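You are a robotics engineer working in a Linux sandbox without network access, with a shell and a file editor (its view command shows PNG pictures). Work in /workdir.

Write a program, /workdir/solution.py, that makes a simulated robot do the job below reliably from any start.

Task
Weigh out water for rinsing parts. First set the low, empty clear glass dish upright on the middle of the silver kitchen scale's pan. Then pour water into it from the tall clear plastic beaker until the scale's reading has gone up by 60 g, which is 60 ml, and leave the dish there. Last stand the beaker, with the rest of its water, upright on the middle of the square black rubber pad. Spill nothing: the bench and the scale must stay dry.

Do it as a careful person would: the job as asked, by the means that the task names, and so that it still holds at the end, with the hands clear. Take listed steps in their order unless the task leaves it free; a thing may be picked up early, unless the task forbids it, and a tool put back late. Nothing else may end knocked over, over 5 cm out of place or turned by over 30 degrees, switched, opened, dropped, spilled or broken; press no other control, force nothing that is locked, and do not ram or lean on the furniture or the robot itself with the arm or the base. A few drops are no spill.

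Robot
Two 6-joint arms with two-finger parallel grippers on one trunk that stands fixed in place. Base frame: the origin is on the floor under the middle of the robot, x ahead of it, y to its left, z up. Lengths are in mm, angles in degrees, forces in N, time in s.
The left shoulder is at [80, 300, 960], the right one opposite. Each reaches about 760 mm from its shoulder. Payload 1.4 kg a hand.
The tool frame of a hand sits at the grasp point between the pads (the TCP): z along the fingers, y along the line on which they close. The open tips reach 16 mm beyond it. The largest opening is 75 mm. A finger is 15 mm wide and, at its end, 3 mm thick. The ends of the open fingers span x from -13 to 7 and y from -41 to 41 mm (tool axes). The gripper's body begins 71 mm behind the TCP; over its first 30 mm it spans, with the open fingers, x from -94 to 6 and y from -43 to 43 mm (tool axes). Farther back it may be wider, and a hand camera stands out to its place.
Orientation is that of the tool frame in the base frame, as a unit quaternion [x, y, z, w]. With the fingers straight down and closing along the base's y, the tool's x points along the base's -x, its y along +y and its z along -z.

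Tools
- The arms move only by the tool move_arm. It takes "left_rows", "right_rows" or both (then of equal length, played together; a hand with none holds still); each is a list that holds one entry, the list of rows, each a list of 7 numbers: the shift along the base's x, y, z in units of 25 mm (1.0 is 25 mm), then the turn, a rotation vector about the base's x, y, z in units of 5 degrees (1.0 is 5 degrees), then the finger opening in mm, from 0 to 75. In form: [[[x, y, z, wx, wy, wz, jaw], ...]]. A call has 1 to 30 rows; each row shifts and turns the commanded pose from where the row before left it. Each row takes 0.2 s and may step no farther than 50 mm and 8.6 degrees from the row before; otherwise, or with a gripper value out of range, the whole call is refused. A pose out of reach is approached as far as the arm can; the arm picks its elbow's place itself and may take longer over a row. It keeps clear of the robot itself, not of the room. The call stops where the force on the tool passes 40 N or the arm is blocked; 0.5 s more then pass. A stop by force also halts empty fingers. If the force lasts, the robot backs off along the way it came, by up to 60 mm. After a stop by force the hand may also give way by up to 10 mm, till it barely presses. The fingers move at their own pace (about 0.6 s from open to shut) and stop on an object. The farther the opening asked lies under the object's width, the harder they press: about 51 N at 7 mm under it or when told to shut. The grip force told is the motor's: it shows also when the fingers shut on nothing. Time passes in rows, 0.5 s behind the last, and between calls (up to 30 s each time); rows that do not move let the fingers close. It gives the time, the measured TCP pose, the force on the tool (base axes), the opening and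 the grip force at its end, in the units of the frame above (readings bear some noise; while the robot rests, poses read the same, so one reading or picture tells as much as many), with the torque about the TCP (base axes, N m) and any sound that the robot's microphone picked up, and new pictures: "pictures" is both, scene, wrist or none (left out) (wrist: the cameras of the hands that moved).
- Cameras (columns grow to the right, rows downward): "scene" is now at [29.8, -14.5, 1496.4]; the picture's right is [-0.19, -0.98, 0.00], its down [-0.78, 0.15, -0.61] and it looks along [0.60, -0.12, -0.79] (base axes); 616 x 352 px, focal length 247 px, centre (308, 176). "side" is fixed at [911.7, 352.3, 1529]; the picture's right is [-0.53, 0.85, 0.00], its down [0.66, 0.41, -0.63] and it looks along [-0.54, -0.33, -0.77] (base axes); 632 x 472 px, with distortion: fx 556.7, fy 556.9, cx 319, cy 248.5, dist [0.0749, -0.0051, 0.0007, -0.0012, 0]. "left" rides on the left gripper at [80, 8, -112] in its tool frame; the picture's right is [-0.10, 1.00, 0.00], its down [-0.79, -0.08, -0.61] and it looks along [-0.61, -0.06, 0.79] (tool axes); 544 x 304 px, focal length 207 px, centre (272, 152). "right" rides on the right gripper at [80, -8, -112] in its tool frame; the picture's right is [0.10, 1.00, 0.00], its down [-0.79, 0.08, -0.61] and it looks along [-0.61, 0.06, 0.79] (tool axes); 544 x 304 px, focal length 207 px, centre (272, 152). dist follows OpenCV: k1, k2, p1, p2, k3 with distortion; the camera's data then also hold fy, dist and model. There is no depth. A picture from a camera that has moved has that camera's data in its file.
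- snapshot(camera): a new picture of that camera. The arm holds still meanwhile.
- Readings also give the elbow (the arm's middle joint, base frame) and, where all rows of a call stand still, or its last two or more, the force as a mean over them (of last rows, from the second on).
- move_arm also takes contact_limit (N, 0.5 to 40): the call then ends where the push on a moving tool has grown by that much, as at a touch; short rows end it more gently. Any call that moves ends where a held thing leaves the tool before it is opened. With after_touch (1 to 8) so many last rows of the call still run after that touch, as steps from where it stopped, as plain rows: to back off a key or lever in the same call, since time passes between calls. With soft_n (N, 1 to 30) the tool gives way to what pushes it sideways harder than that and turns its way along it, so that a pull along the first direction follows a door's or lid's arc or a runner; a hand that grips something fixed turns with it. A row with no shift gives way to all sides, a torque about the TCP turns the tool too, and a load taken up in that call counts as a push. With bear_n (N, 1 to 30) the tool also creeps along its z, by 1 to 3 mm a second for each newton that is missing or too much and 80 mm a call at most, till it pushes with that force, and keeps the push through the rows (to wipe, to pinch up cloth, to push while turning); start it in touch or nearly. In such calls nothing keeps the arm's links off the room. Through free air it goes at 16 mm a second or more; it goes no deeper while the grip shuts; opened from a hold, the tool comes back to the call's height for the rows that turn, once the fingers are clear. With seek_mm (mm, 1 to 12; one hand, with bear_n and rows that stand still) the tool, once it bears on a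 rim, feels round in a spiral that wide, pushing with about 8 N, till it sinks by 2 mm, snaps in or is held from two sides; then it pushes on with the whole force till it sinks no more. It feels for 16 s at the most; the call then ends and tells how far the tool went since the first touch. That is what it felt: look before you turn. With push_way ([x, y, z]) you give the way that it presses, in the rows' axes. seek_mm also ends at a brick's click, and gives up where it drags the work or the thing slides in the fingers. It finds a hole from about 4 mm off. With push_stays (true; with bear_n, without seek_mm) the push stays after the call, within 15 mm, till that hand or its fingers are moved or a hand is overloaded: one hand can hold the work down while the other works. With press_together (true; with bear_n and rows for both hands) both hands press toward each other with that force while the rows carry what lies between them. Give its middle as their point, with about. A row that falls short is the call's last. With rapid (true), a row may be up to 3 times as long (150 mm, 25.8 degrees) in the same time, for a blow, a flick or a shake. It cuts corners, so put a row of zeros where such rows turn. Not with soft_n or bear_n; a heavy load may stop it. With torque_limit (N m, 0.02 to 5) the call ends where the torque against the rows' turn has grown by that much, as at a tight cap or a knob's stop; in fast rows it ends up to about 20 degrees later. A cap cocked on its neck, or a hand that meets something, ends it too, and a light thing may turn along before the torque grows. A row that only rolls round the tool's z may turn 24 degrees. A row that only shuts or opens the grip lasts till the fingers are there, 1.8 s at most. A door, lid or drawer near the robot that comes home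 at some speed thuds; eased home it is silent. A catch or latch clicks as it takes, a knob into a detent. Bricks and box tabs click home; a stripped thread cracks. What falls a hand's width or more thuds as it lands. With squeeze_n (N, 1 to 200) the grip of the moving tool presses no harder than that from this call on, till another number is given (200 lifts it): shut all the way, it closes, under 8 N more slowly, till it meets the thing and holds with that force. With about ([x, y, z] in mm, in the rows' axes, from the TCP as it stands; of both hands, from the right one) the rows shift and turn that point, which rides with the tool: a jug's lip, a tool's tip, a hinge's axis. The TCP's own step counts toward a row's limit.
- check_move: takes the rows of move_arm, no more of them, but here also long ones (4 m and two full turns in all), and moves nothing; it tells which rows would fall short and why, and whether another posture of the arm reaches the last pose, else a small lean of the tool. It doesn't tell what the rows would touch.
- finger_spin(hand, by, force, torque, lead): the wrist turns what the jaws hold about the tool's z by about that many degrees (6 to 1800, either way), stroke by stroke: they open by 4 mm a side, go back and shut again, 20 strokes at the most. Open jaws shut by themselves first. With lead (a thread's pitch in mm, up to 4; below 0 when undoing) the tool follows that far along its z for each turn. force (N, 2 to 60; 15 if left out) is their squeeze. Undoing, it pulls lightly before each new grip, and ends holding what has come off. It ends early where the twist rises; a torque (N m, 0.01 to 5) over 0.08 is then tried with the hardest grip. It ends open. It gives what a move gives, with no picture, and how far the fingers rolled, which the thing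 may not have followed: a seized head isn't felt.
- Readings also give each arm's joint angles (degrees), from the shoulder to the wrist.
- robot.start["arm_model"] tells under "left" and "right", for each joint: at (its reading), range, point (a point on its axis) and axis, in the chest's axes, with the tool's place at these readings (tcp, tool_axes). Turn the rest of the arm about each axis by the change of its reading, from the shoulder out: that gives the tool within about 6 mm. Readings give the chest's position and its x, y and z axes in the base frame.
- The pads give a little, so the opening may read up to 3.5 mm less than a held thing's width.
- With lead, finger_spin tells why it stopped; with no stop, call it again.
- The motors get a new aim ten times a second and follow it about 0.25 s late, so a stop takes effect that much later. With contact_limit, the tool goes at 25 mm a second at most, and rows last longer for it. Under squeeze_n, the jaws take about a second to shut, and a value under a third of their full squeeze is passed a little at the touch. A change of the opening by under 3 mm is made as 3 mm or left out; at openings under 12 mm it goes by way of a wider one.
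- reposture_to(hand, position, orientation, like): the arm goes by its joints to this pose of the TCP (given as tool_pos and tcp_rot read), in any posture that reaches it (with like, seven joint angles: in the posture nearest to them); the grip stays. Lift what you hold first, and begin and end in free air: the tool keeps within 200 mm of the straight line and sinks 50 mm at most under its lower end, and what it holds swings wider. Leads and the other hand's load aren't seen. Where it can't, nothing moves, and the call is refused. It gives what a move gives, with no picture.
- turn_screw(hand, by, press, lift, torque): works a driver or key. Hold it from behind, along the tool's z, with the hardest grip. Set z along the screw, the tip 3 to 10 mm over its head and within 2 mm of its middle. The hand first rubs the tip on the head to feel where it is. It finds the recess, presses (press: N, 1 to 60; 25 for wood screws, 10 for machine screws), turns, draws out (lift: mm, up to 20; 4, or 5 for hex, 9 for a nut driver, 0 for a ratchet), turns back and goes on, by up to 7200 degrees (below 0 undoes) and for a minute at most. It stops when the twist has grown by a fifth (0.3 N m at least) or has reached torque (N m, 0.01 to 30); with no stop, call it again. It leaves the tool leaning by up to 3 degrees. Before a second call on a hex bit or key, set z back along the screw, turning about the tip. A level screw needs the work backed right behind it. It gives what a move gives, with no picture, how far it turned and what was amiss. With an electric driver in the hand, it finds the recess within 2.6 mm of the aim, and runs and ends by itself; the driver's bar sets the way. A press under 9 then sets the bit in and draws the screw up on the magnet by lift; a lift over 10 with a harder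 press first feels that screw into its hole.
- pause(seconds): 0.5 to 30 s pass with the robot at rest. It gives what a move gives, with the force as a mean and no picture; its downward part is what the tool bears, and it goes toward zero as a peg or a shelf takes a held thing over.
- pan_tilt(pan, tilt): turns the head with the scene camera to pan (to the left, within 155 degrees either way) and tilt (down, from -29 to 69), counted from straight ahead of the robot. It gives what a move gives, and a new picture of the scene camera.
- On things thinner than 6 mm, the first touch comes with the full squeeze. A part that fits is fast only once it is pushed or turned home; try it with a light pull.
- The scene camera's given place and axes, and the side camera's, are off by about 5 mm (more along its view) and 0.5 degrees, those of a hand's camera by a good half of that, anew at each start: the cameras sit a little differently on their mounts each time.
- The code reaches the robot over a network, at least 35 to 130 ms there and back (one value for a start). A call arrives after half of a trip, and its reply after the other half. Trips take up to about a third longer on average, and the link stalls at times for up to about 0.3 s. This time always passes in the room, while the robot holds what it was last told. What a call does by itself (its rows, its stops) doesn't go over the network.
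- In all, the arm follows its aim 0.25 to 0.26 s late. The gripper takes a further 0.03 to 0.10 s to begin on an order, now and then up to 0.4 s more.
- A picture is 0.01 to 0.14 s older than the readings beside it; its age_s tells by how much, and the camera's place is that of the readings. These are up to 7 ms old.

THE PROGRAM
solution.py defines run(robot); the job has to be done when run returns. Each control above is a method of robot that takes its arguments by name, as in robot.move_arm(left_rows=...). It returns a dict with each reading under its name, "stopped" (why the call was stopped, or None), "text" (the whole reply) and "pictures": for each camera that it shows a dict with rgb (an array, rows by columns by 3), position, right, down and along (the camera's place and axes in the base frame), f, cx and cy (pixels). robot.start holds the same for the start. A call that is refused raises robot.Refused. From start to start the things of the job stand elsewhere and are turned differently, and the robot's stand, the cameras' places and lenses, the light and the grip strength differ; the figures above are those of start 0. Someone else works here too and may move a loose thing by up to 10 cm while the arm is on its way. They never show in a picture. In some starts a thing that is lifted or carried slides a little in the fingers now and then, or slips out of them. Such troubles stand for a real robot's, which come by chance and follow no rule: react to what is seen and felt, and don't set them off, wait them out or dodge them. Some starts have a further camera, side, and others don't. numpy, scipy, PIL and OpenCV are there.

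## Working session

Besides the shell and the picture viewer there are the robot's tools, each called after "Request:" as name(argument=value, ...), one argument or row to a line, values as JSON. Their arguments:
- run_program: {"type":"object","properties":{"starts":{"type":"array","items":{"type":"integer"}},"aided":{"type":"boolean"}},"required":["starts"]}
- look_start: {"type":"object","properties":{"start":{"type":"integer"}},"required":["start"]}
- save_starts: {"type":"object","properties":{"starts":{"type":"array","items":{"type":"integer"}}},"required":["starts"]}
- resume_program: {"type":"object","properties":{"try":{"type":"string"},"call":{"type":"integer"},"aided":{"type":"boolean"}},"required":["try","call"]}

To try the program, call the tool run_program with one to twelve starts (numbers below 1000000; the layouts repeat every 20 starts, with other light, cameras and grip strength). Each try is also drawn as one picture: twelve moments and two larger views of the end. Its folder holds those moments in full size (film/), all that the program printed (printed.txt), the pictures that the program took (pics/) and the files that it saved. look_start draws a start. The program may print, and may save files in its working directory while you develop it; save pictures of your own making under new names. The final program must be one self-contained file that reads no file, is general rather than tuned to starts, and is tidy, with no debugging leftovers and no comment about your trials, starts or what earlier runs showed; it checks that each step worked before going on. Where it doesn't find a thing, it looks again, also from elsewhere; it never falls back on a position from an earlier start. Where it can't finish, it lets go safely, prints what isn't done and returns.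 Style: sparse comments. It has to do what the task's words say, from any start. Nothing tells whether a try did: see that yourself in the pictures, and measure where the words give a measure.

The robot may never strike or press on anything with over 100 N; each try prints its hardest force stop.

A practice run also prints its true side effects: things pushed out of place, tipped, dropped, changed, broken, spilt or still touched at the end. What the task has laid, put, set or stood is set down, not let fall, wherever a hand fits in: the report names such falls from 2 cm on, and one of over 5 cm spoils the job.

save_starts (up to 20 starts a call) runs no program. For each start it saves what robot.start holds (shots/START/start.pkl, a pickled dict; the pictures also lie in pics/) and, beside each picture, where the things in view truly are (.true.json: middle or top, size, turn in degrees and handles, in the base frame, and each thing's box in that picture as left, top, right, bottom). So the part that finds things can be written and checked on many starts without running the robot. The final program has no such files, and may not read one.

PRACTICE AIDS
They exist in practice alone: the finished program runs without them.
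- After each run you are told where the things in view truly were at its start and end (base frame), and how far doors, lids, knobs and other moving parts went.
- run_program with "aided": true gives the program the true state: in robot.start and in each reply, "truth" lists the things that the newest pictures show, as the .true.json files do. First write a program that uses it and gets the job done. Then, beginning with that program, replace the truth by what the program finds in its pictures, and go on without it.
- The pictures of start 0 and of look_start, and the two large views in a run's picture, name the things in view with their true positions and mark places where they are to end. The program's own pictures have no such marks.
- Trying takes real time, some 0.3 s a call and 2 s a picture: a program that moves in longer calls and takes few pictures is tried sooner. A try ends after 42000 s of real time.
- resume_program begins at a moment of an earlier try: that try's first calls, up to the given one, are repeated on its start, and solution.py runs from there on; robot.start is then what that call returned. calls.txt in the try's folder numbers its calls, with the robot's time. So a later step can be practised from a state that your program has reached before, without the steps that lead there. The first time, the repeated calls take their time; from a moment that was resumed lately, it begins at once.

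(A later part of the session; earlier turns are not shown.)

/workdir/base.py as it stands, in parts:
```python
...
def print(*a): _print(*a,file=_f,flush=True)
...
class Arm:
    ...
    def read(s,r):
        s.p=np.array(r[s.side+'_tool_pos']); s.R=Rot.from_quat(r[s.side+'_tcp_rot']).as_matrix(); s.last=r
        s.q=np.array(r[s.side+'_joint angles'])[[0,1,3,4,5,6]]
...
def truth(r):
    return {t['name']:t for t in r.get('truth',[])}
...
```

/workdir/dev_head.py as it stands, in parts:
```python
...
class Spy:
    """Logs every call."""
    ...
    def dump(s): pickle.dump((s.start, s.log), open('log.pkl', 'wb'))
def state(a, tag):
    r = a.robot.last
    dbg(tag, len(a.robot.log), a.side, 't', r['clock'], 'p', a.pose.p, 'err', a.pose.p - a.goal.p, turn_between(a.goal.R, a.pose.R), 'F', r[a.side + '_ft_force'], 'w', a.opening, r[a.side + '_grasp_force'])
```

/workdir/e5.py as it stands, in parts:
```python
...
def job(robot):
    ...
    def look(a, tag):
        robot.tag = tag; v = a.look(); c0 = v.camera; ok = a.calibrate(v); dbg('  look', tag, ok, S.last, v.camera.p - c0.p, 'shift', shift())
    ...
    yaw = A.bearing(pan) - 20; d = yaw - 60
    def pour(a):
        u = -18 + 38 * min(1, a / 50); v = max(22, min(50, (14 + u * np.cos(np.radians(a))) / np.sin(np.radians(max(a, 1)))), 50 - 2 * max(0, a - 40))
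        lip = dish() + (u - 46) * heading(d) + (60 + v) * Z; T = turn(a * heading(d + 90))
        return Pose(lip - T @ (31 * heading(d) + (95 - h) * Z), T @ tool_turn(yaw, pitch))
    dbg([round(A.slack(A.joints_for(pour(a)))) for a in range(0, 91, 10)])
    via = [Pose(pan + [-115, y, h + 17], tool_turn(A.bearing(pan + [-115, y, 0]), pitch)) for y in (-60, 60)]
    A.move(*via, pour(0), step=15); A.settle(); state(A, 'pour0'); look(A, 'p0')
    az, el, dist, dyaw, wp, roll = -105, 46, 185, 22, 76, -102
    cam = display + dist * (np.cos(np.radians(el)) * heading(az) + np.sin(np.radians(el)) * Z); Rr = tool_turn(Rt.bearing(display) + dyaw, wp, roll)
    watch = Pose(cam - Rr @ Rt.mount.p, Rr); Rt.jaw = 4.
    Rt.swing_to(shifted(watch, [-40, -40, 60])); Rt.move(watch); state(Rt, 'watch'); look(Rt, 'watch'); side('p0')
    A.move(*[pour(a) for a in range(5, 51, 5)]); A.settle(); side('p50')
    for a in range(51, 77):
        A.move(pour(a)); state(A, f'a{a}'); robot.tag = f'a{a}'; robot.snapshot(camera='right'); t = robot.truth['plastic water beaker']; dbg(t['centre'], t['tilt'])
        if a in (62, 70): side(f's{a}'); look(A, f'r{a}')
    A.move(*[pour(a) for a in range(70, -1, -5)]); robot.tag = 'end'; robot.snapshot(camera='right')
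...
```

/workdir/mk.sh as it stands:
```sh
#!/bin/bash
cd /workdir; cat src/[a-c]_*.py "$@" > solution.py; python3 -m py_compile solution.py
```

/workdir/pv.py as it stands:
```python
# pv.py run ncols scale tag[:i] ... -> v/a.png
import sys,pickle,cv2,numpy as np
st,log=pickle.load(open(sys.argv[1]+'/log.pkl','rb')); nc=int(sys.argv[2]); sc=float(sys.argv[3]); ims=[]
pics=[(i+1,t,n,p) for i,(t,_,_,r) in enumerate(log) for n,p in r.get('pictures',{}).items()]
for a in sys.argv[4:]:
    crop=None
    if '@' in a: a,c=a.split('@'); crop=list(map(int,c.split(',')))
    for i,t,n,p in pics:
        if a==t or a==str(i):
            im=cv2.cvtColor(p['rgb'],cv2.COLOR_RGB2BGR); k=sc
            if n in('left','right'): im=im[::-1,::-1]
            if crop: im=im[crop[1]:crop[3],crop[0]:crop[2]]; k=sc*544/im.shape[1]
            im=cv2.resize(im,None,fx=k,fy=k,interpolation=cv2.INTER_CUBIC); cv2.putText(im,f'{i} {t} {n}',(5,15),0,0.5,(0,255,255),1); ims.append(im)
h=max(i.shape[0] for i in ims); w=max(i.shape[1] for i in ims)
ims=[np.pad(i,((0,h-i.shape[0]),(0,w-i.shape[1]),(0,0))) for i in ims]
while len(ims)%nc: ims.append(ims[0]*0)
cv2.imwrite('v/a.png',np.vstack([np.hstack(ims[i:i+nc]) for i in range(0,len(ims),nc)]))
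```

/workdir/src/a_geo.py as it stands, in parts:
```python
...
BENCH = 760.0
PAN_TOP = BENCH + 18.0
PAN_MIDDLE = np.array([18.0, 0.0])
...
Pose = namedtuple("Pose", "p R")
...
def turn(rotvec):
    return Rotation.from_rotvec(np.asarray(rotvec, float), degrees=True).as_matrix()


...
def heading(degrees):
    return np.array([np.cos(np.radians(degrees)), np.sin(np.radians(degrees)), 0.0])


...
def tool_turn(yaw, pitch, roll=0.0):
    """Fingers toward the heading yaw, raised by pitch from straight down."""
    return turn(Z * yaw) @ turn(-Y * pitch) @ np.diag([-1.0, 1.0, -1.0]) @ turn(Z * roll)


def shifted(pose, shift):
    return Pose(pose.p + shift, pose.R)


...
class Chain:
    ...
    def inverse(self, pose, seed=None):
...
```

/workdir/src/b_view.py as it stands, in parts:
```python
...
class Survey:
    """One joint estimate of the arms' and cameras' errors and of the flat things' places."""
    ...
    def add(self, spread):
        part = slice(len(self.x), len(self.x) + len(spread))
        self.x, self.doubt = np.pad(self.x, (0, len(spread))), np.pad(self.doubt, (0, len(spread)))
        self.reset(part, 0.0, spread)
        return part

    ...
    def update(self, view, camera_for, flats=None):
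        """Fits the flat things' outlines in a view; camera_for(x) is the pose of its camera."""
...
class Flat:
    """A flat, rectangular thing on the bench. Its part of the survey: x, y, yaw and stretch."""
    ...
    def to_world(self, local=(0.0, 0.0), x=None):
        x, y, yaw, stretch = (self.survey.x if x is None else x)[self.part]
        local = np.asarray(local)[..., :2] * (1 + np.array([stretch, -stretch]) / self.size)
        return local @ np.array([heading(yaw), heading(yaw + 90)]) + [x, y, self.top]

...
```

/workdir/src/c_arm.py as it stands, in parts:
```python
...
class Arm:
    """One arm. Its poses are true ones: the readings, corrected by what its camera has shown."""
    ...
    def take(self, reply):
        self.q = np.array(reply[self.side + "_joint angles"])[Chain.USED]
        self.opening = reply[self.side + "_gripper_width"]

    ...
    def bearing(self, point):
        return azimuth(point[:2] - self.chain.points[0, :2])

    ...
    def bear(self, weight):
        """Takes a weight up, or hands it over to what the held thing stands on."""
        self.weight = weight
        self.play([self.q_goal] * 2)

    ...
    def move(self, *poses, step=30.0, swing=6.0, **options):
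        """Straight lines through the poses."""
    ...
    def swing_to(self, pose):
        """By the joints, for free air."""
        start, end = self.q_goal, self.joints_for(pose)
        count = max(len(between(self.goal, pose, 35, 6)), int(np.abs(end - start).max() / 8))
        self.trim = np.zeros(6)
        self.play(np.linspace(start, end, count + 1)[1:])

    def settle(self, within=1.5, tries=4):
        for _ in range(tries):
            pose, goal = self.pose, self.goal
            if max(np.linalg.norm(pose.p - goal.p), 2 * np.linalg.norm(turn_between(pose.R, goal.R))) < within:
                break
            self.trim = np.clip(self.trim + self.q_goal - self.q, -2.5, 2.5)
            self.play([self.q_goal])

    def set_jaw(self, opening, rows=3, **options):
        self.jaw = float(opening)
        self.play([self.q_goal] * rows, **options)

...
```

View /workdir/v/a.png

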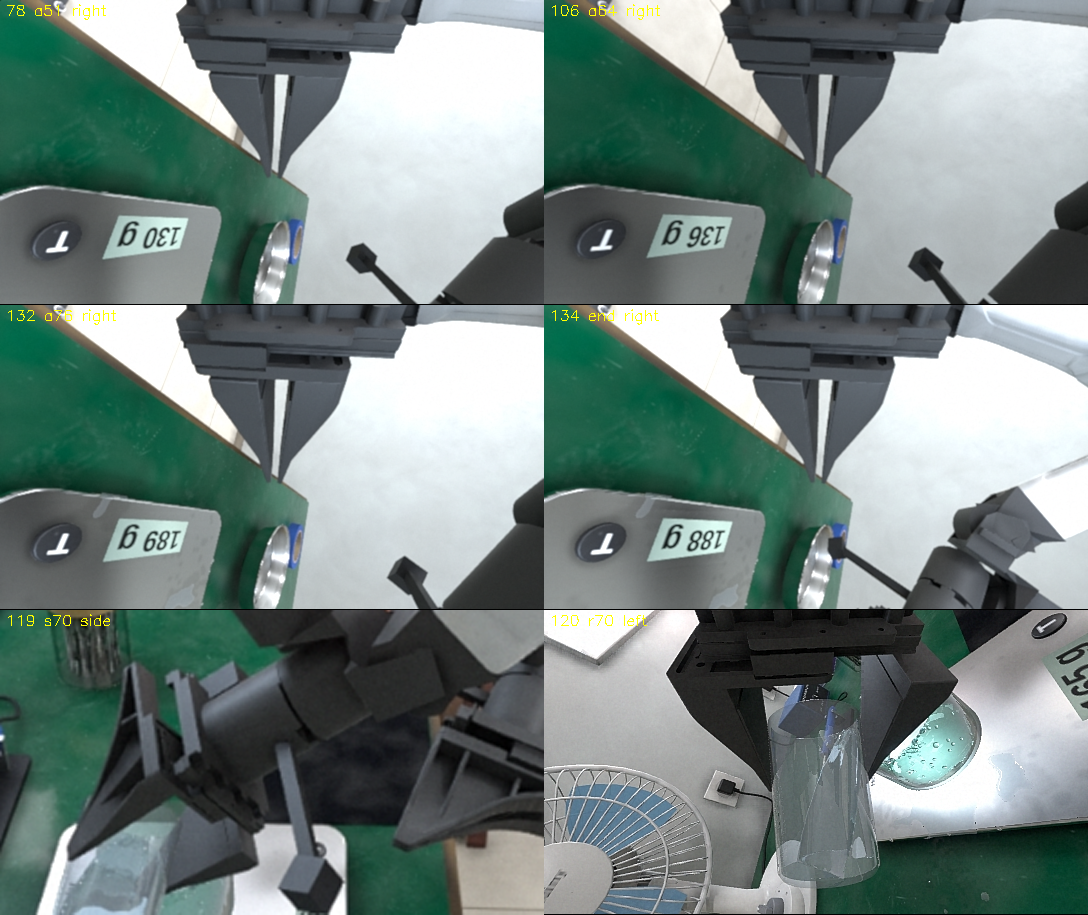

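```bash
cd /workdir; python3 pv.py runs/007_start18 2 1 "r62@200,30,544,280" "r70@200,30,544,280" "a60@0,170,300,304" "a64@0,170,300,304" "a70@0,170,300,304" "end@0,170,300,304"; ls runs/007_start18 runs/007_start18/film; cat runs/007_start18/printed.txt | head
```

```text
runs/007_start18:
calls.txt
dbg.txt
film
film.png
log.pkl
pics
printed.txt
solution.py

runs/007_start18/film:
00_0s.png
01_7s.png
02_23s.png
03_42s.png
04_53s.png
05_65s.png
06_79s.png
07_94s.png
08_105s.png
09_124s.png
10_140s.png
11_149s.png
```

View /workdir/v/a.png

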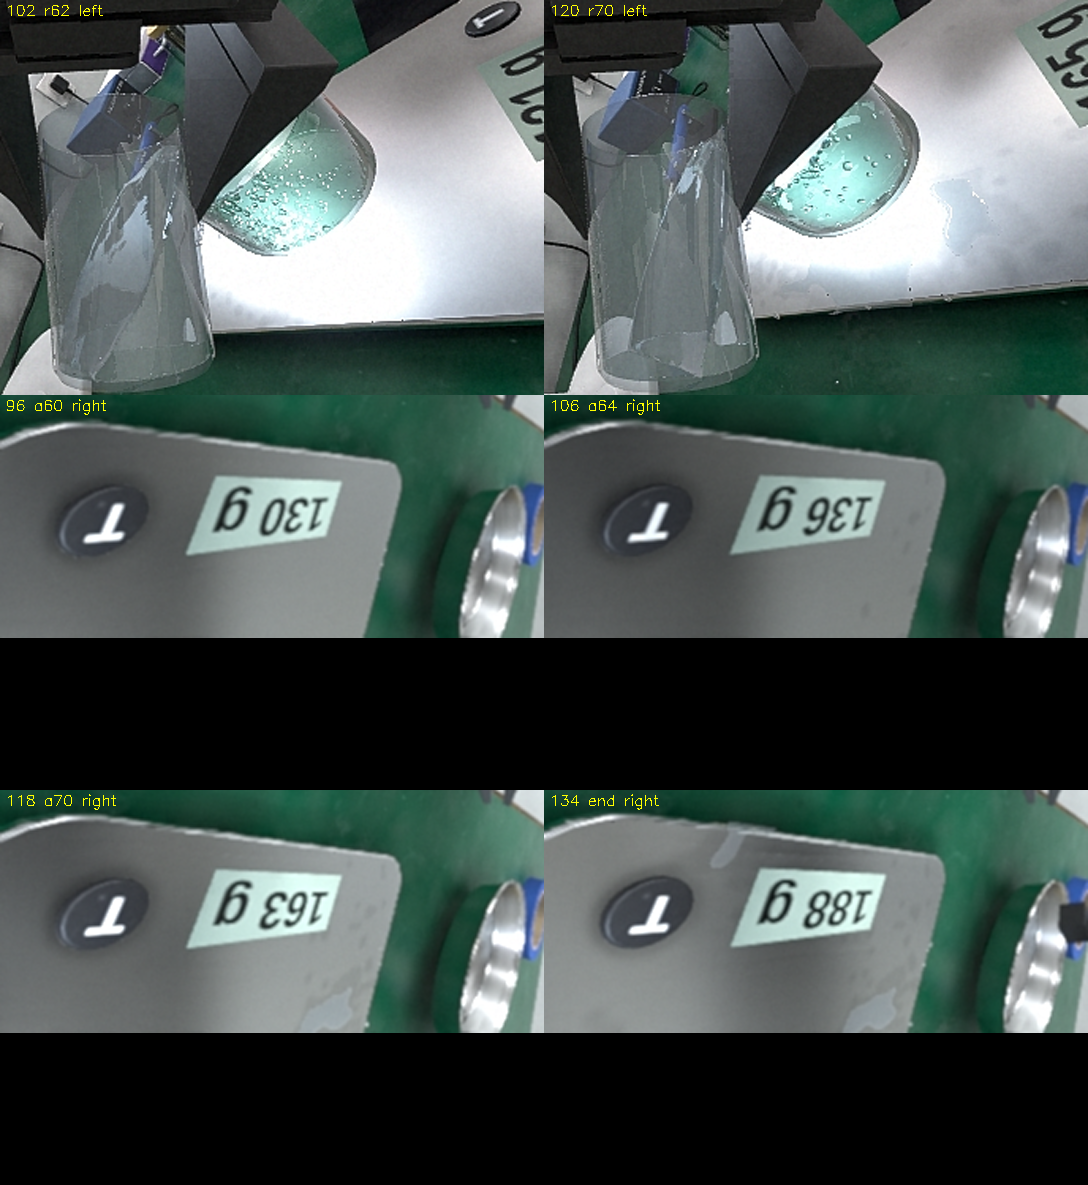

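```bash
cd /workdir; python3 - <<'E'
s=open('e5.py').read()
a=s.index("    az, el, dist, dyaw, wp, roll")
s=s[:a]+'''    pickle.dump((S.x, S.doubt, [(a.aim.p, a.aim.R, a.q_goal, a.q_sent, a.lead, a.trim) for a in (L, Rt)]), open('state.pkl', 'wb'))
    target = dish() + [0, 40, 60]; cam = target + 165 * heading(-140) + 5 * Z; Rr = tool_turn(42, 66)
    watch = Pose(cam - Rr @ Rt.mount.p, Rr); watch = Pose(watch.p + [-60, -60, 0], Rr); Rt.jaw = 75.
    Rt.swing_to(shifted(watch, [-40, -40, 100])); Rt.move(watch); state(Rt, 'watch'); look(Rt, 'watch')
    A.move(*[pour(a) for a in range(5, 56, 5)]); A.settle()
    for a in (60, 62, 63, 64, 66, 68, 72):
        A.move(pour(a)); state(A, f'a{a}'); robot.tag = f'a{a}'
        for _ in range(2): robot.snapshot(camera='right')
        robot.pause(seconds=0.5)
    A.move(*[pour(a) for a in range(70, 40, -5)]); robot.tag = 'end'; robot.snapshot(camera='right'); robot.snapshot(camera='left')
'''
open('e6.py','w').write(s)
E
./mk.sh dev_head.py e6.py; python3 pv.py runs/007_start18 2 1 "b above@150,100,400,304" "b shut@150,50,400,290" "b lifted@150,50,400,290" "released@150,90,400,290"
```

```text
(no output)
```

View /workdir/v/a.png

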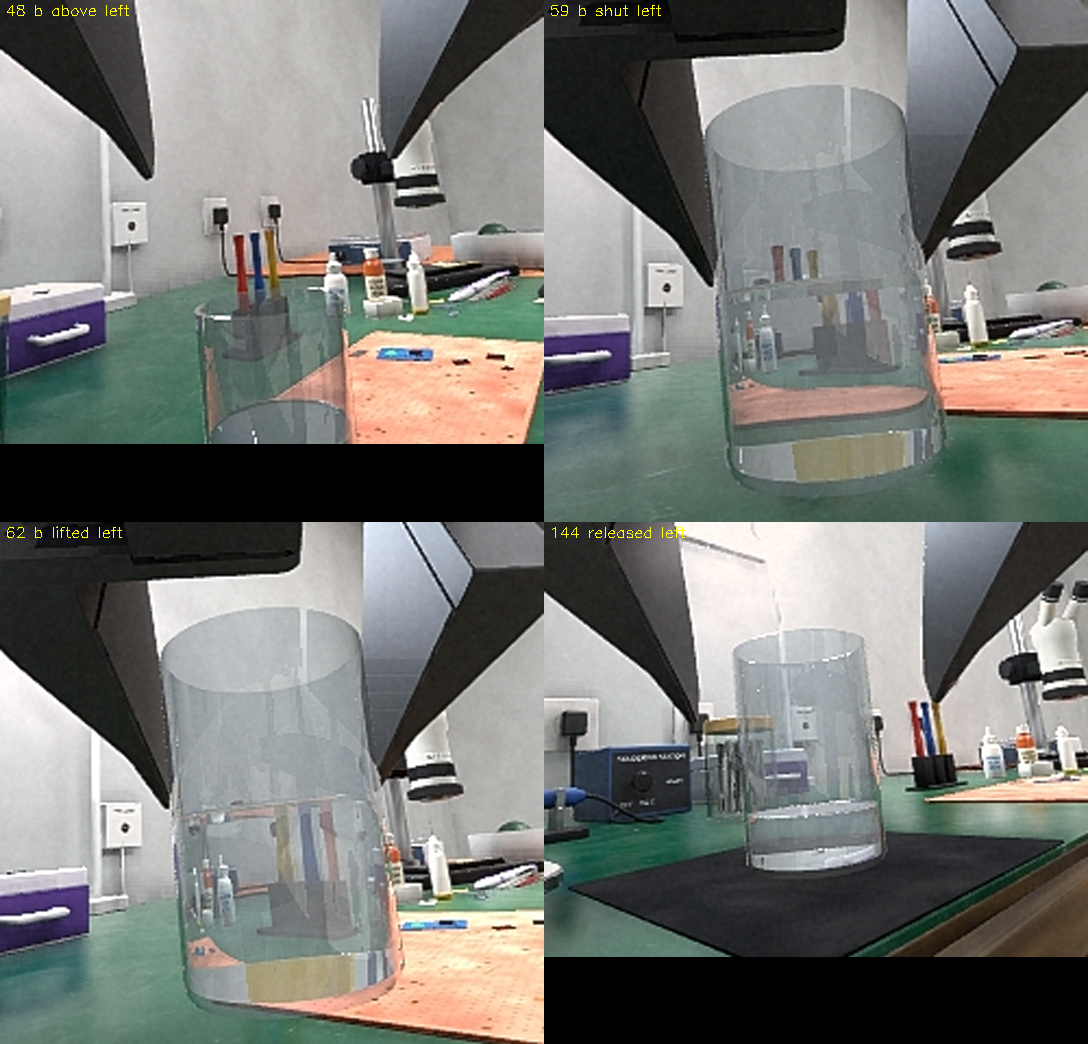

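Request:
run_program(
  starts=[18],
  aided=true,
)

```text
start 18: the program crashed; ended at 113 s after 106 calls; force stops 0; side effects: water beaker tipped; water beaker is still touched; something was spilt; picture: runs/008_start18/film.png
truly, at the start (base frame, mm): glass rinsing dish middle [598.0, -22.0, 790.0], turned -90.0 degrees; kitchen scale pan top [588.0, 130.0, 778.0], turned -90.0 degrees; plastic water beaker middle [462.0, -215.0, 808.0], turned -165.0 degrees; black rubber pad middle [460.0, -50.0, 760.0], turned 180.0 degrees; kitchen scale tare button middle [484.0, 75.0, 779.0], slid to -0.0 (shut 0.0, open 2.0); salmon soldering mat middle [475.0, -398.0, 761.0], turned 180.0 degrees; kitchen scale middle [570.0, 130.0, 769.0], turned -90.0 degrees; black memory chip middle [452.0, -454.0, 763.0], turned -149.0 degrees; square processor chip middle [430.0, -475.0, 763.0], turned -172.0 degrees
truly, at the end (base frame, mm): glass rinsing dish middle [585.0, 130.0, 808.0], turned -78.0 degrees; kitchen scale pan top [588.0, 130.0, 778.0], turned -90.0 degrees; plastic water beaker middle [596.0, 214.0, 870.0], turned -168.0 degrees; black rubber pad middle [460.0, -50.0, 760.0], turned 180.0 degrees; kitchen scale tare button middle [484.0, 75.0, 779.0], slid to -0.0 (shut 0.0, open 2.0); kitchen scale middle [570.0, 130.0, 769.0], turned -90.0 degrees; steel parts dish middle [540.0, 370.0, 781.0], turned 180.0 degrees; top bench drawer middle [579.0, 171.0, 646.0], slid to 0.0 (shut 0.0, open 340.0); desk fan speed dial middle [815.0, 300.0, 807.0], turned to 0.0 degrees (shut 0.0, open 120.0); blue soldering iron middle [755.0, 48.0, 794.0], turned 180.0 degrees; black iron rest middle [755.0, 15.0, 781.0], turned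 180.0 degrees; desk fan middle [885.0, 300.0, 959.0], turned -90.0 degrees; desk fan vanes middle [843.0, 300.0, 1025.0], turned to -0.0 degrees (shut 0.0, open 180.0); cotton bud pot middle [700.0, -180.0, 807.0], turned 180.0 degrees; soldering iron lead middle [781.0, -100.0, 770.0]; middle bench drawer middle [573.0, 171.0, 491.0], slid to 0.0 (shut 0.0, open 340.0)
truly, parts that move: kitchen scale tare button slides from 0 (shut) to 2 (open) mm: -0 at the start, -0 to -0 on the way, -0 at the end; top bench drawer slides from 0 (shut) to 340 (open) mm: 0 at the start, 0 to 0 on the way, 0 at the end; soldering heat knob turns from 0 (shut) to 90 (open) degrees: 0 at the start, 0 to 0 on the way, 0 at the end; desk fan speed dial turns from 0 (shut) to 120 (open) degrees: 0 at the start, 0 to 0 on the way, 0 at the end; shallow bench drawer slides from 0 (shut) to 340 (open) mm: 0 at the start, 0 to 0 on the way, 0 at the end; desk fan vanes turns from 0 (shut) to 180 (open) degrees: -0 at the start, -0 to -0 on the way, -0 at the end; middle bench drawer slides from 0 (shut) to 340 (open) mm: 0 at the start, 0 to 0 on the way, 0 at the end
Traceback (most recent call last):
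  File "solution.py", line 538, in run
    job(robot)
    ~~~^^^^^^^
  File "solution.py", line 605, in job
    A.move(pour(a)); state(A, f'a{a}'); robot.tag = f'a{a}'
    ~~~~~~^^^^^^^^^
  File "solution.py", line 471, in move
    self.play(joints[1:], **options)
    ~~~~~~~~~^^^^^^^^^^^^^^^^^^^^^^^
  File "solution.py", line 462, in play
    raise Stopped(f"the {self.side} arm stopped: {reply['stopped'] or 'out of reach'}")
<run_path>.Stopped: the left arm stopped: out of reach
```

```bash
cd /workdir; grep -A75 '^pour0' runs/008_start18/dbg.txt | cut -c1-260; python3 pv.py runs/008_start18 2 1 watch a62 a64 a66 | head
```

```text
pour0 75 left t 90.1 p [604.8 226.8 856.2] err [ 1.  -0.4  0.2] [-0.1 -0.2 -0. ] F [2.6, 0.3, 0.5] w 62.6 20.2
  look p0 True (87, np.int64(128), 2) [0.1 0.1 1.2] shift [6.4 3.1 0. ]
watch 78 right t 95.2 p [499.  103.3 869.9] err [-0.8 -0.  -0.6] [-0.2  0.2  0.1] F [-6.2, -6.6, 2.1] w 74.9 0.0
  look watch True (48, np.int64(62), 3) [ 0.  -1.1 -2.2] shift [6.7 3.2 0. ]
a60 82 left t 99.8 p [599.4 201.8 875. ] err [-1.2  0.  -1.6] [-0.1  0.1  0.1] F [-6.8, 3.2, 0.6] w 62.6 19.5
a62 86 left t 101.9 p [599.9 201.3 875.7] err [-0.7 -0.1 -1.1] [-0.1  0.2 -0. ] F [-4.6, 2.6, -0.6] w 62.6 19.8
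a63 90 left t 104.1 p [600.6 202.1 876.9] err [ 0.   0.9 -0.1] [-0.5  0.1 -0.1] F [-2.2, 1.6, -0.2] w 62.6 19.8
a64 94 left t 106.3 p [600.2 201.2 875.9] err [-0.3  0.2 -1.2] [-1.6  0.3 -0.2] F [-3.7, 0.9, -0.9] w 62.6 19.7
a66 98 left t 108.4 p [600.3 201.2 876. ] err [-0.2  0.8 -1.5] [-3.5  0.6 -0.2] F [-3.1, 1.3, 0.6] w 62.6 19.5
a68 102 left t 110.5 p [600.8 201.  876.6] err [ 0.4  1.1 -1.3] [-5.5  0.8 -0.2] F [-2.5, 1.7, -0.9] w 62.6 19.8
   ! 106 None ['left hand out of reach, approached as far as the arm can: row 1 (row 1: the arm would meet the other arm; short by 2.0 mm and 4.0 degrees)']
```

View /workdir/v/a.png

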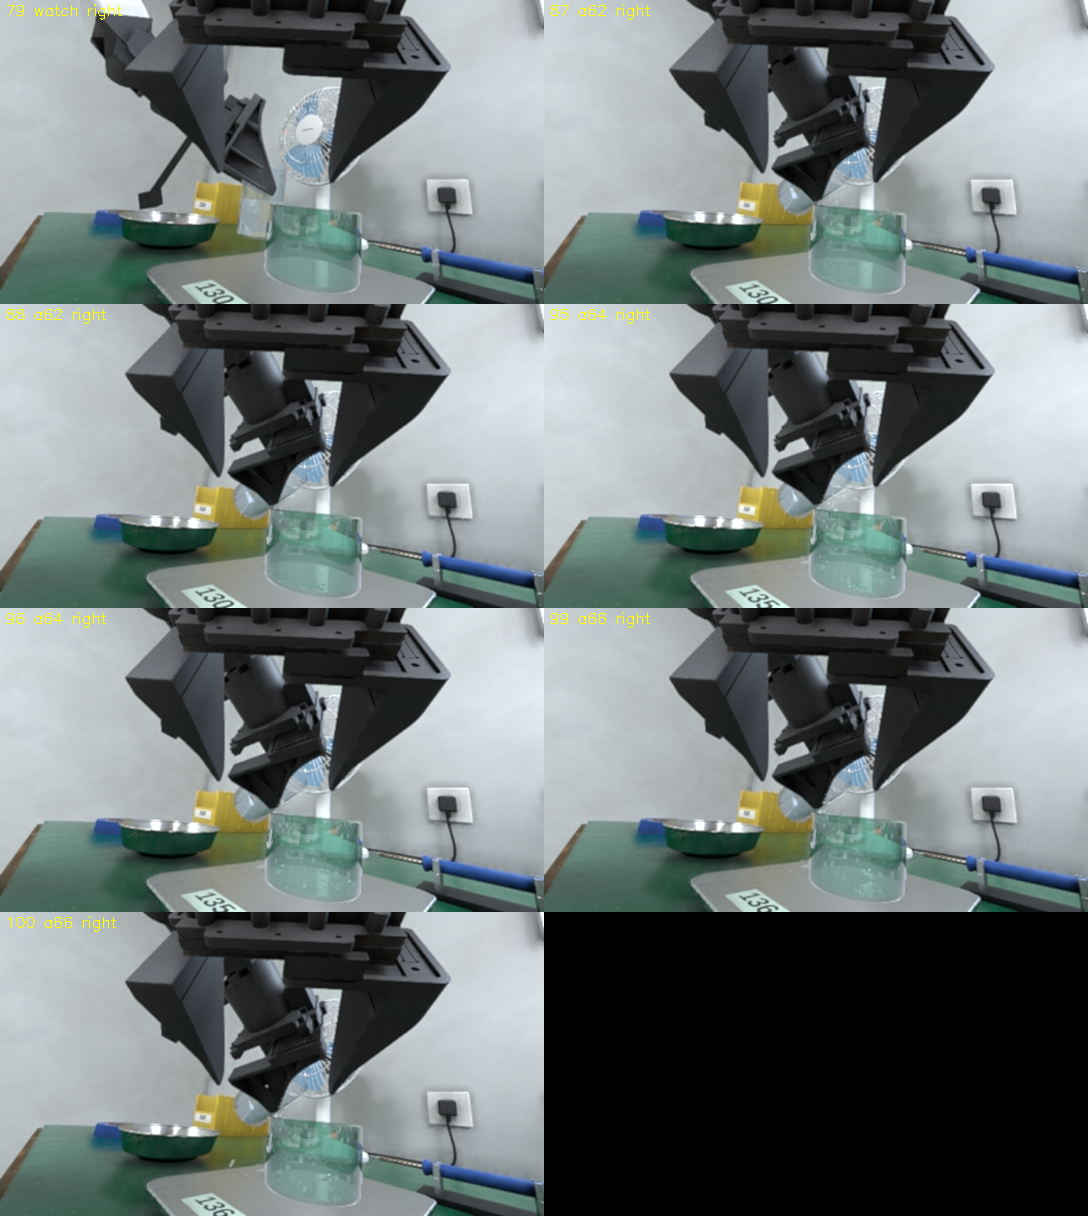

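```bash
cd /workdir; python3 pv.py runs/008_start18 2 1 "91@200,130,380,300" "95@200,130,380,300" "100@200,130,380,300" "104@200,130,380,300"
```

```text
(no output)
```

View /workdir/v/a.png

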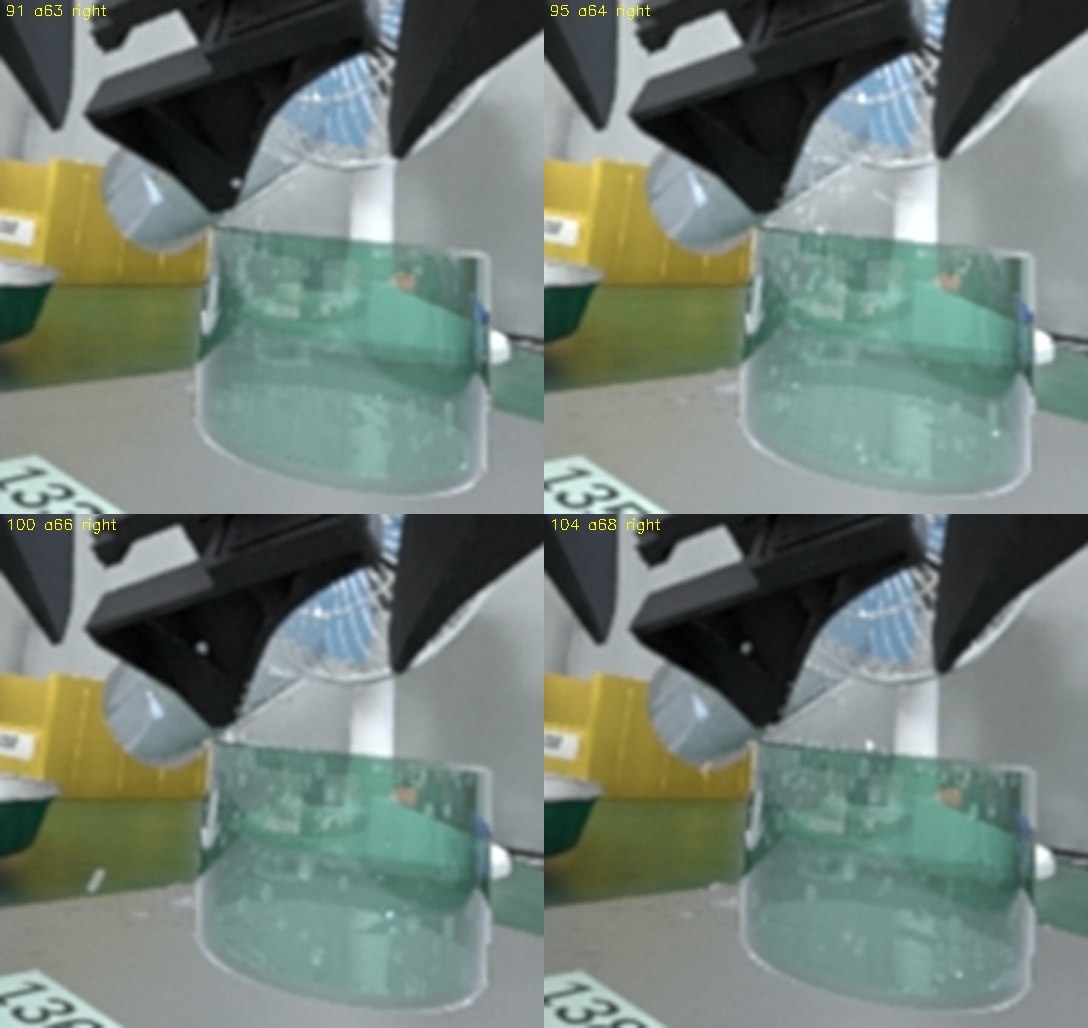

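```bash
cd /workdir; cat > e7.py <<'E'


def run(robot):
    robot = Spy(robot)
    try:
        job(robot)
    finally:
        robot.dump()

def restore(robot, run, call):
    st, log = pickle.load(open('/workdir/runs/' + run + '/log.pkl', 'rb')); now = robot.start; robot.start = st
    S = Survey(); arms = [Arm(robot, s, S) for s in ('left', 'right')]; head = S.add([5, 5, 6, .5, .5, .5])
    sc = Flat(S, (220, 170), 20, PAN_TOP - 1, looks_grey, True); pad = Flat(S, (153, 153), 4, BENCH + 1, looks_black, False, 3); mat = Flat(S, (160, 250), 10, BENCH + 2, looks_salmon, True)
    for f in S.flats: f.found = True
    S.x, S.doubt, _ = pickle.load(open('/workdir/runs/008_start18/state.pkl', 'rb'))
    for a in arms:
        for _, name, kw, r in log[:call]:
            robot.truth.update({t['name']: t for t in r.get('truth', [])})
            if 'left_tool_pos' in r: a.take(r); robot.last = r
            for row in kw.get(a.side + '_rows', [[]])[0]:
                a.aim = Pose(a.aim.p + 25 * np.array(row[:3]), turn(5 * np.array(row[3:6])) @ a.aim.R); a.jaw = row[6]
        a.q_goal = a.q; a.q_sent = a.chain.inverse(a.aim, a.q)
    return S, arms, sc, pad

def job(robot):
    S, (A, Rt), sc, pad = restore(robot, '007_start18', 71)
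    A.weight_at = tool_turn(0, 66).T @ (-38 * Z); A.weight = 1.3
    pan = sc.to_world(PAN_MIDDLE) + Z; dish = np.array([586 + 6.5, 131 + 3.3, 778]); pitch, h = 66, 63
    yaw = A.bearing(pan) - 20
    def pour(a):
        d = yaw + GAMMA
        u = -18 + (18 + DEPTH) * min(1, a / 50); v = max(22, min(50 + DEPTH - 20, (GAP + u * np.cos(np.radians(a))) / np.sin(np.radians(max(a, 1)))), 50 - 2 * max(0, a - 40))
        lip = dish + (u - 46) * heading(d) + (60 + v) * Z; T = turn(a * heading(d + 90))
        return Pose(lip - T @ (31 * heading(d) + (95 - h) * Z), T @ tool_turn(yaw, pitch))
    def snap(c, tag): robot.tag = tag; robot.snapshot(camera=c)
    A.move(*[pour(a) for a in range(0, 56, 5)]); A.settle(); state(A, 'ready')
    PROFILE
    A.move(*[pour(a) for a in range(50, -1, -5)]); snap('right', 'end'); robot.pause(seconds=3); snap('right', 'end2')
    Rt.move(shifted(Rt.goal, [-60, -60, 80])); Rt.swing_to(Pose(np.array([400, -410, 1010.]), tool_turn(-18, 60)))
    A.move(shifted(A.goal, 70 * Z)); A.move(Pose(pan + [-60, 60, 170], tool_turn(-25, 30))); snap('left', 'wet'); snap('side', 'wet')
    A.move(Pose(pan + [-115, -60, 170], tool_turn(-30, 66)))
    p = Pose(pad.to_world() + h * Z, tool_turn(A.bearing(pad.to_world()), pitch)); A.weight = 0.7
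    A.move(shifted(p, 35 * Z), step=15); A.settle(); A.move(shifted(p, -1 * Z), step=4); A.bear(0)
    A.set_jaw(75); A.move(shifted(p, -75 * heading(A.bearing(pad.to_world())) + 5 * Z), step=10)
E
cat > mkp.py <<'E'
import sys,subprocess
s=open('e7.py').read().replace('PROFILE',sys.argv[4]).replace('GAMMA',sys.argv[1]).replace('DEPTH',sys.argv[2]).replace('GAP',sys.argv[3])
open('e_tmp.py','w').write(s); subprocess.run(['./mk.sh','dev_head.py','e_tmp.py'])
E
sed -n 68,73p runs/007_start18/calls.txt | cut -c1-150
python3 mkp.py -60 30 14 "A.move(*[pour(a) for a in range(58,77,3)]); snap('right','flow'); snap('left','flow'); A.move(*[pour(a) for a in (68,60,55)],swing=8.1)"
```

```text
68 88.7 s move_arm
69 89.9 s move_arm
70 90.0 s snapshot
71 90.2 s snapshot
72 93.0 s move_arm
73 93.7 s move_arm
```

Request:
resume_program(
  try="007_start18",
  call=71,
  aided=true,
)

```text
start 18: the program ran to its end; ended at 128 s after 23 calls; force stops 0; side effects: none; picture: runs/009_start18/film.png
truly, at the start (base frame, mm): glass rinsing dish middle [598.0, -22.0, 790.0], turned -90.0 degrees; kitchen scale pan top [588.0, 130.0, 778.0], turned -90.0 degrees; plastic water beaker middle [462.0, -215.0, 808.0], turned -165.0 degrees; black rubber pad middle [460.0, -50.0, 760.0], turned 180.0 degrees; kitchen scale tare button middle [484.0, 75.0, 779.0], slid to -0.0 (shut 0.0, open 2.0); salmon soldering mat middle [475.0, -398.0, 761.0], turned 180.0 degrees; kitchen scale middle [570.0, 130.0, 769.0], turned -90.0 degrees; black memory chip middle [452.0, -454.0, 763.0], turned -149.0 degrees; square processor chip middle [430.0, -475.0, 763.0], turned -172.0 degrees
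truly, at the end (base frame, mm): glass rinsing dish middle [586.0, 131.0, 808.0], turned -77.0 degrees; kitchen scale pan top [588.0, 130.0, 778.0], turned -90.0 degrees; plastic water beaker middle [461.0, -50.0, 809.0], turned -154.0 degrees; black rubber pad middle [460.0, -50.0, 760.0], turned 180.0 degrees; kitchen scale tare button middle [484.0, 75.0, 779.0], slid to -0.0 (shut 0.0, open 2.0); kitchen scale middle [570.0, 130.0, 769.0], turned -90.0 degrees; salmon soldering mat middle [475.0, -398.0, 761.0], turned 180.0 degrees; blue repaired board middle [500.0, -460.0, 764.0], turned -168.0 degrees; top bench drawer middle [579.0, 171.0, 646.0], slid to 0.0 (shut 0.0, open 340.0); yellow oil bottle cap middle [534.0, -618.0, 828.0], turned 180.0 degrees; red precision screwdriver middle [647.0, -425.0, 819.0], turned 180.0 degrees; blue precision screwdriver middle [647.0, -453.0, 819.0], turned 180.0 degrees; yellow precision screwdriver middle [647.0, -481.0, 819.0], turned 180.0 degrees; yellow oil bottle middle [534.0, -618.0, 786.0], turned 180.0 degrees; black driver stand middle [645.0, -450.0, 781.0], turned 180.0 degrees; cotton bud pot middle [700.0, -180.0, 807.0], turned 180.0 degrees
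truly, parts that move: kitchen scale tare button slides from 0 (shut) to 2 (open) mm: -0 at the start, -0 to -0 on the way, -0 at the end; top bench drawer slides from 0 (shut) to 340 (open) mm: 0 at the start, 0 to 0 on the way, 0 at the end; soldering heat knob turns from 0 (shut) to 90 (open) degrees: 0 at the start, 0 to 0 on the way, 0 at the end; desk fan speed dial turns from 0 (shut) to 120 (open) degrees: 0 at the start, 0 to 0 on the way, 0 at the end; shallow bench drawer slides from 0 (shut) to 340 (open) mm: 0 at the start, 0 to 0 on the way, 0 at the end; desk fan vanes turns from 0 (shut) to 180 (open) degrees: -0 at the start, -0 to -0 on the way, -0 at the end; middle bench drawer slides from 0 (shut) to 340 (open) mm: 0 at the start, 0 to 0 on the way, 0 at the end
```

```bash
cd /workdir; python3 pv.py runs/009_start18 2 1 "4@0,150,330,304" "5@200,30,544,230" "end2@0,150,330,304" "$(python3 - <<'E'
import pickle
st,log=pickle.load(open('runs/009_start18/log.pkl','rb'))
print([i+1 for i,l in enumerate(log) if l[0]=='wet' and l[1]=='snapshot'][0])
E
)@100,100,500,304"; cat runs/009_start18/calls.txt | tail -25 | head -10
```

```text
70 90.0 s snapshot
71 90.2 s snapshot
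72 93.3 s move_arm
73 94.1 s move_arm
74 96.2 s move_arm
75 96.2 s snapshot
76 96.3 s snapshot
77 97.8 s move_arm
78 100.7 s move_arm
79 100.8 s snapshot
```

View /workdir/v/a.png

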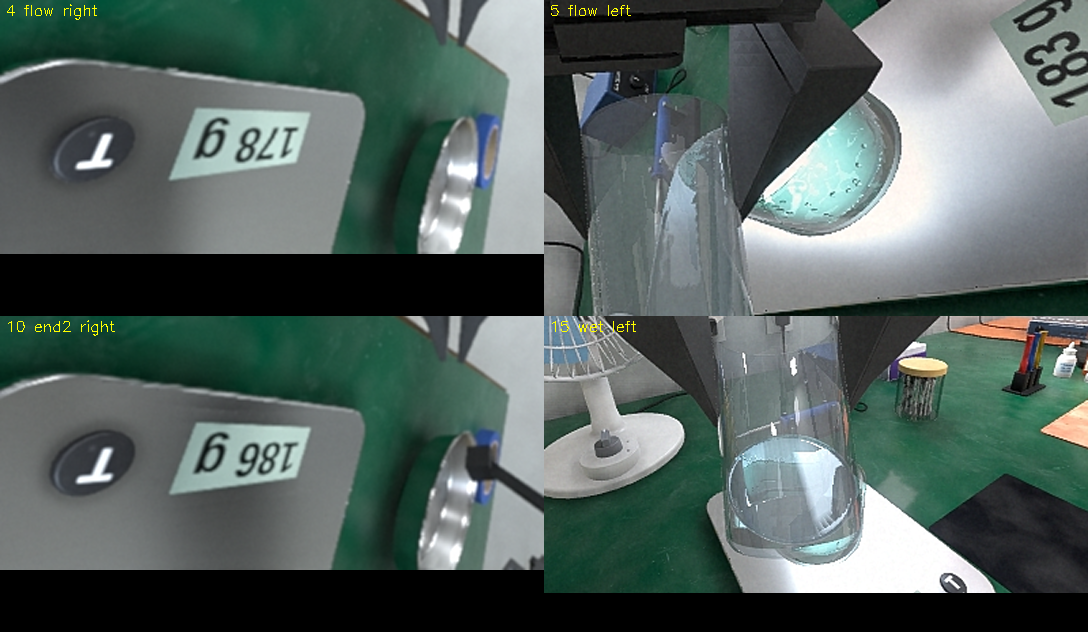

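```bash
cd /workdir; python3 - <<'E'
s=open('e7.py').read()
s=s.replace("state(A, 'ready')\n","state(A, 'ready'); snap('left', 'before')\n")
s=s.replace("    A.move(*[pour(a) for a in range(50, -1, -5)]); snap('right', 'end'); robot.pause(seconds=3); snap('right', 'end2')","    robot.pause(seconds=1); snap('left', 'after'); A.move(*[pour(a) for a in range(50, -1, -5)]); snap('right', 'end'); snap('left', 'end')")
s=s.replace("    A.move(shifted(A.goal, 70 * Z)); A.move(Pose(pan + [-60, 60, 170], tool_turn(-25, 30))); snap('left', 'wet'); snap('side', 'wet')\n    A.move(Pose(pan + [-115, -60, 170], tool_turn(-30, 66)))\n","    A.move(*[Pose(pan + [-115, y, h + 25], tool_turn(A.bearing(pan + [-115, y, 0]), pitch)) for y in (60, -60)])\n")
s+="    A.move(shifted(A.goal, 120 * Z)); A.swing_to(Pose(pan + [-70, 70, 130], tool_turn(-20, 22))); snap('left', 'wet')\n"
open('e7.py','w').write(s)
E
python3 mkp.py -60 45 14 "[A.move(pour(a)) for a in range(58,77)]; snap('left','flow'); A.move(*[pour(a) for a in (68,60,55)],swing=8.1)"
```

```text
(no output)
```

Request:
resume_program(
  try="007_start18",
  call=71,
)

```text
start 18: the program ran to its end; ended at 140 s after 40 calls; force stops 0; side effects: none; picture: runs/010_start18/film.png
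truly, at the start (base frame, mm): glass rinsing dish middle [598.0, -22.0, 790.0], turned -90.0 degrees; kitchen scale pan top [588.0, 130.0, 778.0], turned -90.0 degrees; plastic water beaker middle [462.0, -215.0, 808.0], turned -165.0 degrees; black rubber pad middle [460.0, -50.0, 760.0], turned 180.0 degrees; kitchen scale tare button middle [484.0, 75.0, 779.0], slid to -0.0 (shut 0.0, open 2.0); salmon soldering mat middle [475.0, -398.0, 761.0], turned 180.0 degrees; kitchen scale middle [570.0, 130.0, 769.0], turned -90.0 degrees; black memory chip middle [452.0, -454.0, 763.0], turned -149.0 degrees; square processor chip middle [430.0, -475.0, 763.0], turned -172.0 degrees
truly, at the end (base frame, mm): glass rinsing dish middle [586.0, 131.0, 808.0], turned -77.0 degrees; kitchen scale pan top [588.0, 130.0, 778.0], turned -90.0 degrees; plastic water beaker middle [460.0, -48.0, 809.0], turned -154.0 degrees; black rubber pad middle [460.0, -50.0, 760.0], turned 180.0 degrees; kitchen scale middle [570.0, 130.0, 769.0], turned -90.0 degrees; kitchen scale tare button middle [484.0, 75.0, 779.0], slid to -0.0 (shut 0.0, open 2.0); steel parts dish middle [540.0, 370.0, 781.0], turned 180.0 degrees; square processor chip middle [430.0, -475.0, 763.0], turned -172.0 degrees; salmon soldering mat middle [475.0, -398.0, 761.0], turned 180.0 degrees; top bench drawer middle [579.0, 171.0, 646.0], slid to 0.0 (shut 0.0, open 340.0); blue repaired board middle [500.0, -460.0, 764.0], turned -168.0 degrees; cut shield lid middle [540.0, -450.0, 763.0], turned -103.0 degrees; yellow oil bottle cap middle [534.0, -618.0, 828.0], turned 180.0 degrees; red precision screwdriver middle [647.0, -425.0, 819.0], turned 180.0 degrees; blue precision screwdriver middle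 [647.0, -453.0, 819.0], turned 180.0 degrees; blue soldering iron middle [755.0, 48.0, 794.0], turned 180.0 degrees
truly, parts that move: kitchen scale tare button slides from 0 (shut) to 2 (open) mm: -0 at the start, -0 to -0 on the way, -0 at the end; top bench drawer slides from 0 (shut) to 340 (open) mm: 0 at the start, 0 to 0 on the way, 0 at the end; desk fan speed dial turns from 0 (shut) to 120 (open) degrees: 0 at the start, 0 to 0 on the way, 0 at the end; desk fan vanes turns from 0 (shut) to 180 (open) degrees: -0 at the start, -0 to -0 on the way, -0 at the end; middle bench drawer slides from 0 (shut) to 340 (open) mm: 0 at the start, 0 to 0 on the way, 0 at the end; soldering heat knob turns from 0 (shut) to 90 (open) degrees: 0 at the start, 0 to 0 on the way, 0 at the end
```

```bash
cd /workdir; python3 pv.py runs/010_start18 2 1 "flow@200,30,544,280" "after@200,30,544,280" "end" "wet@150,100,500,304"
```

```text
(no output)
```

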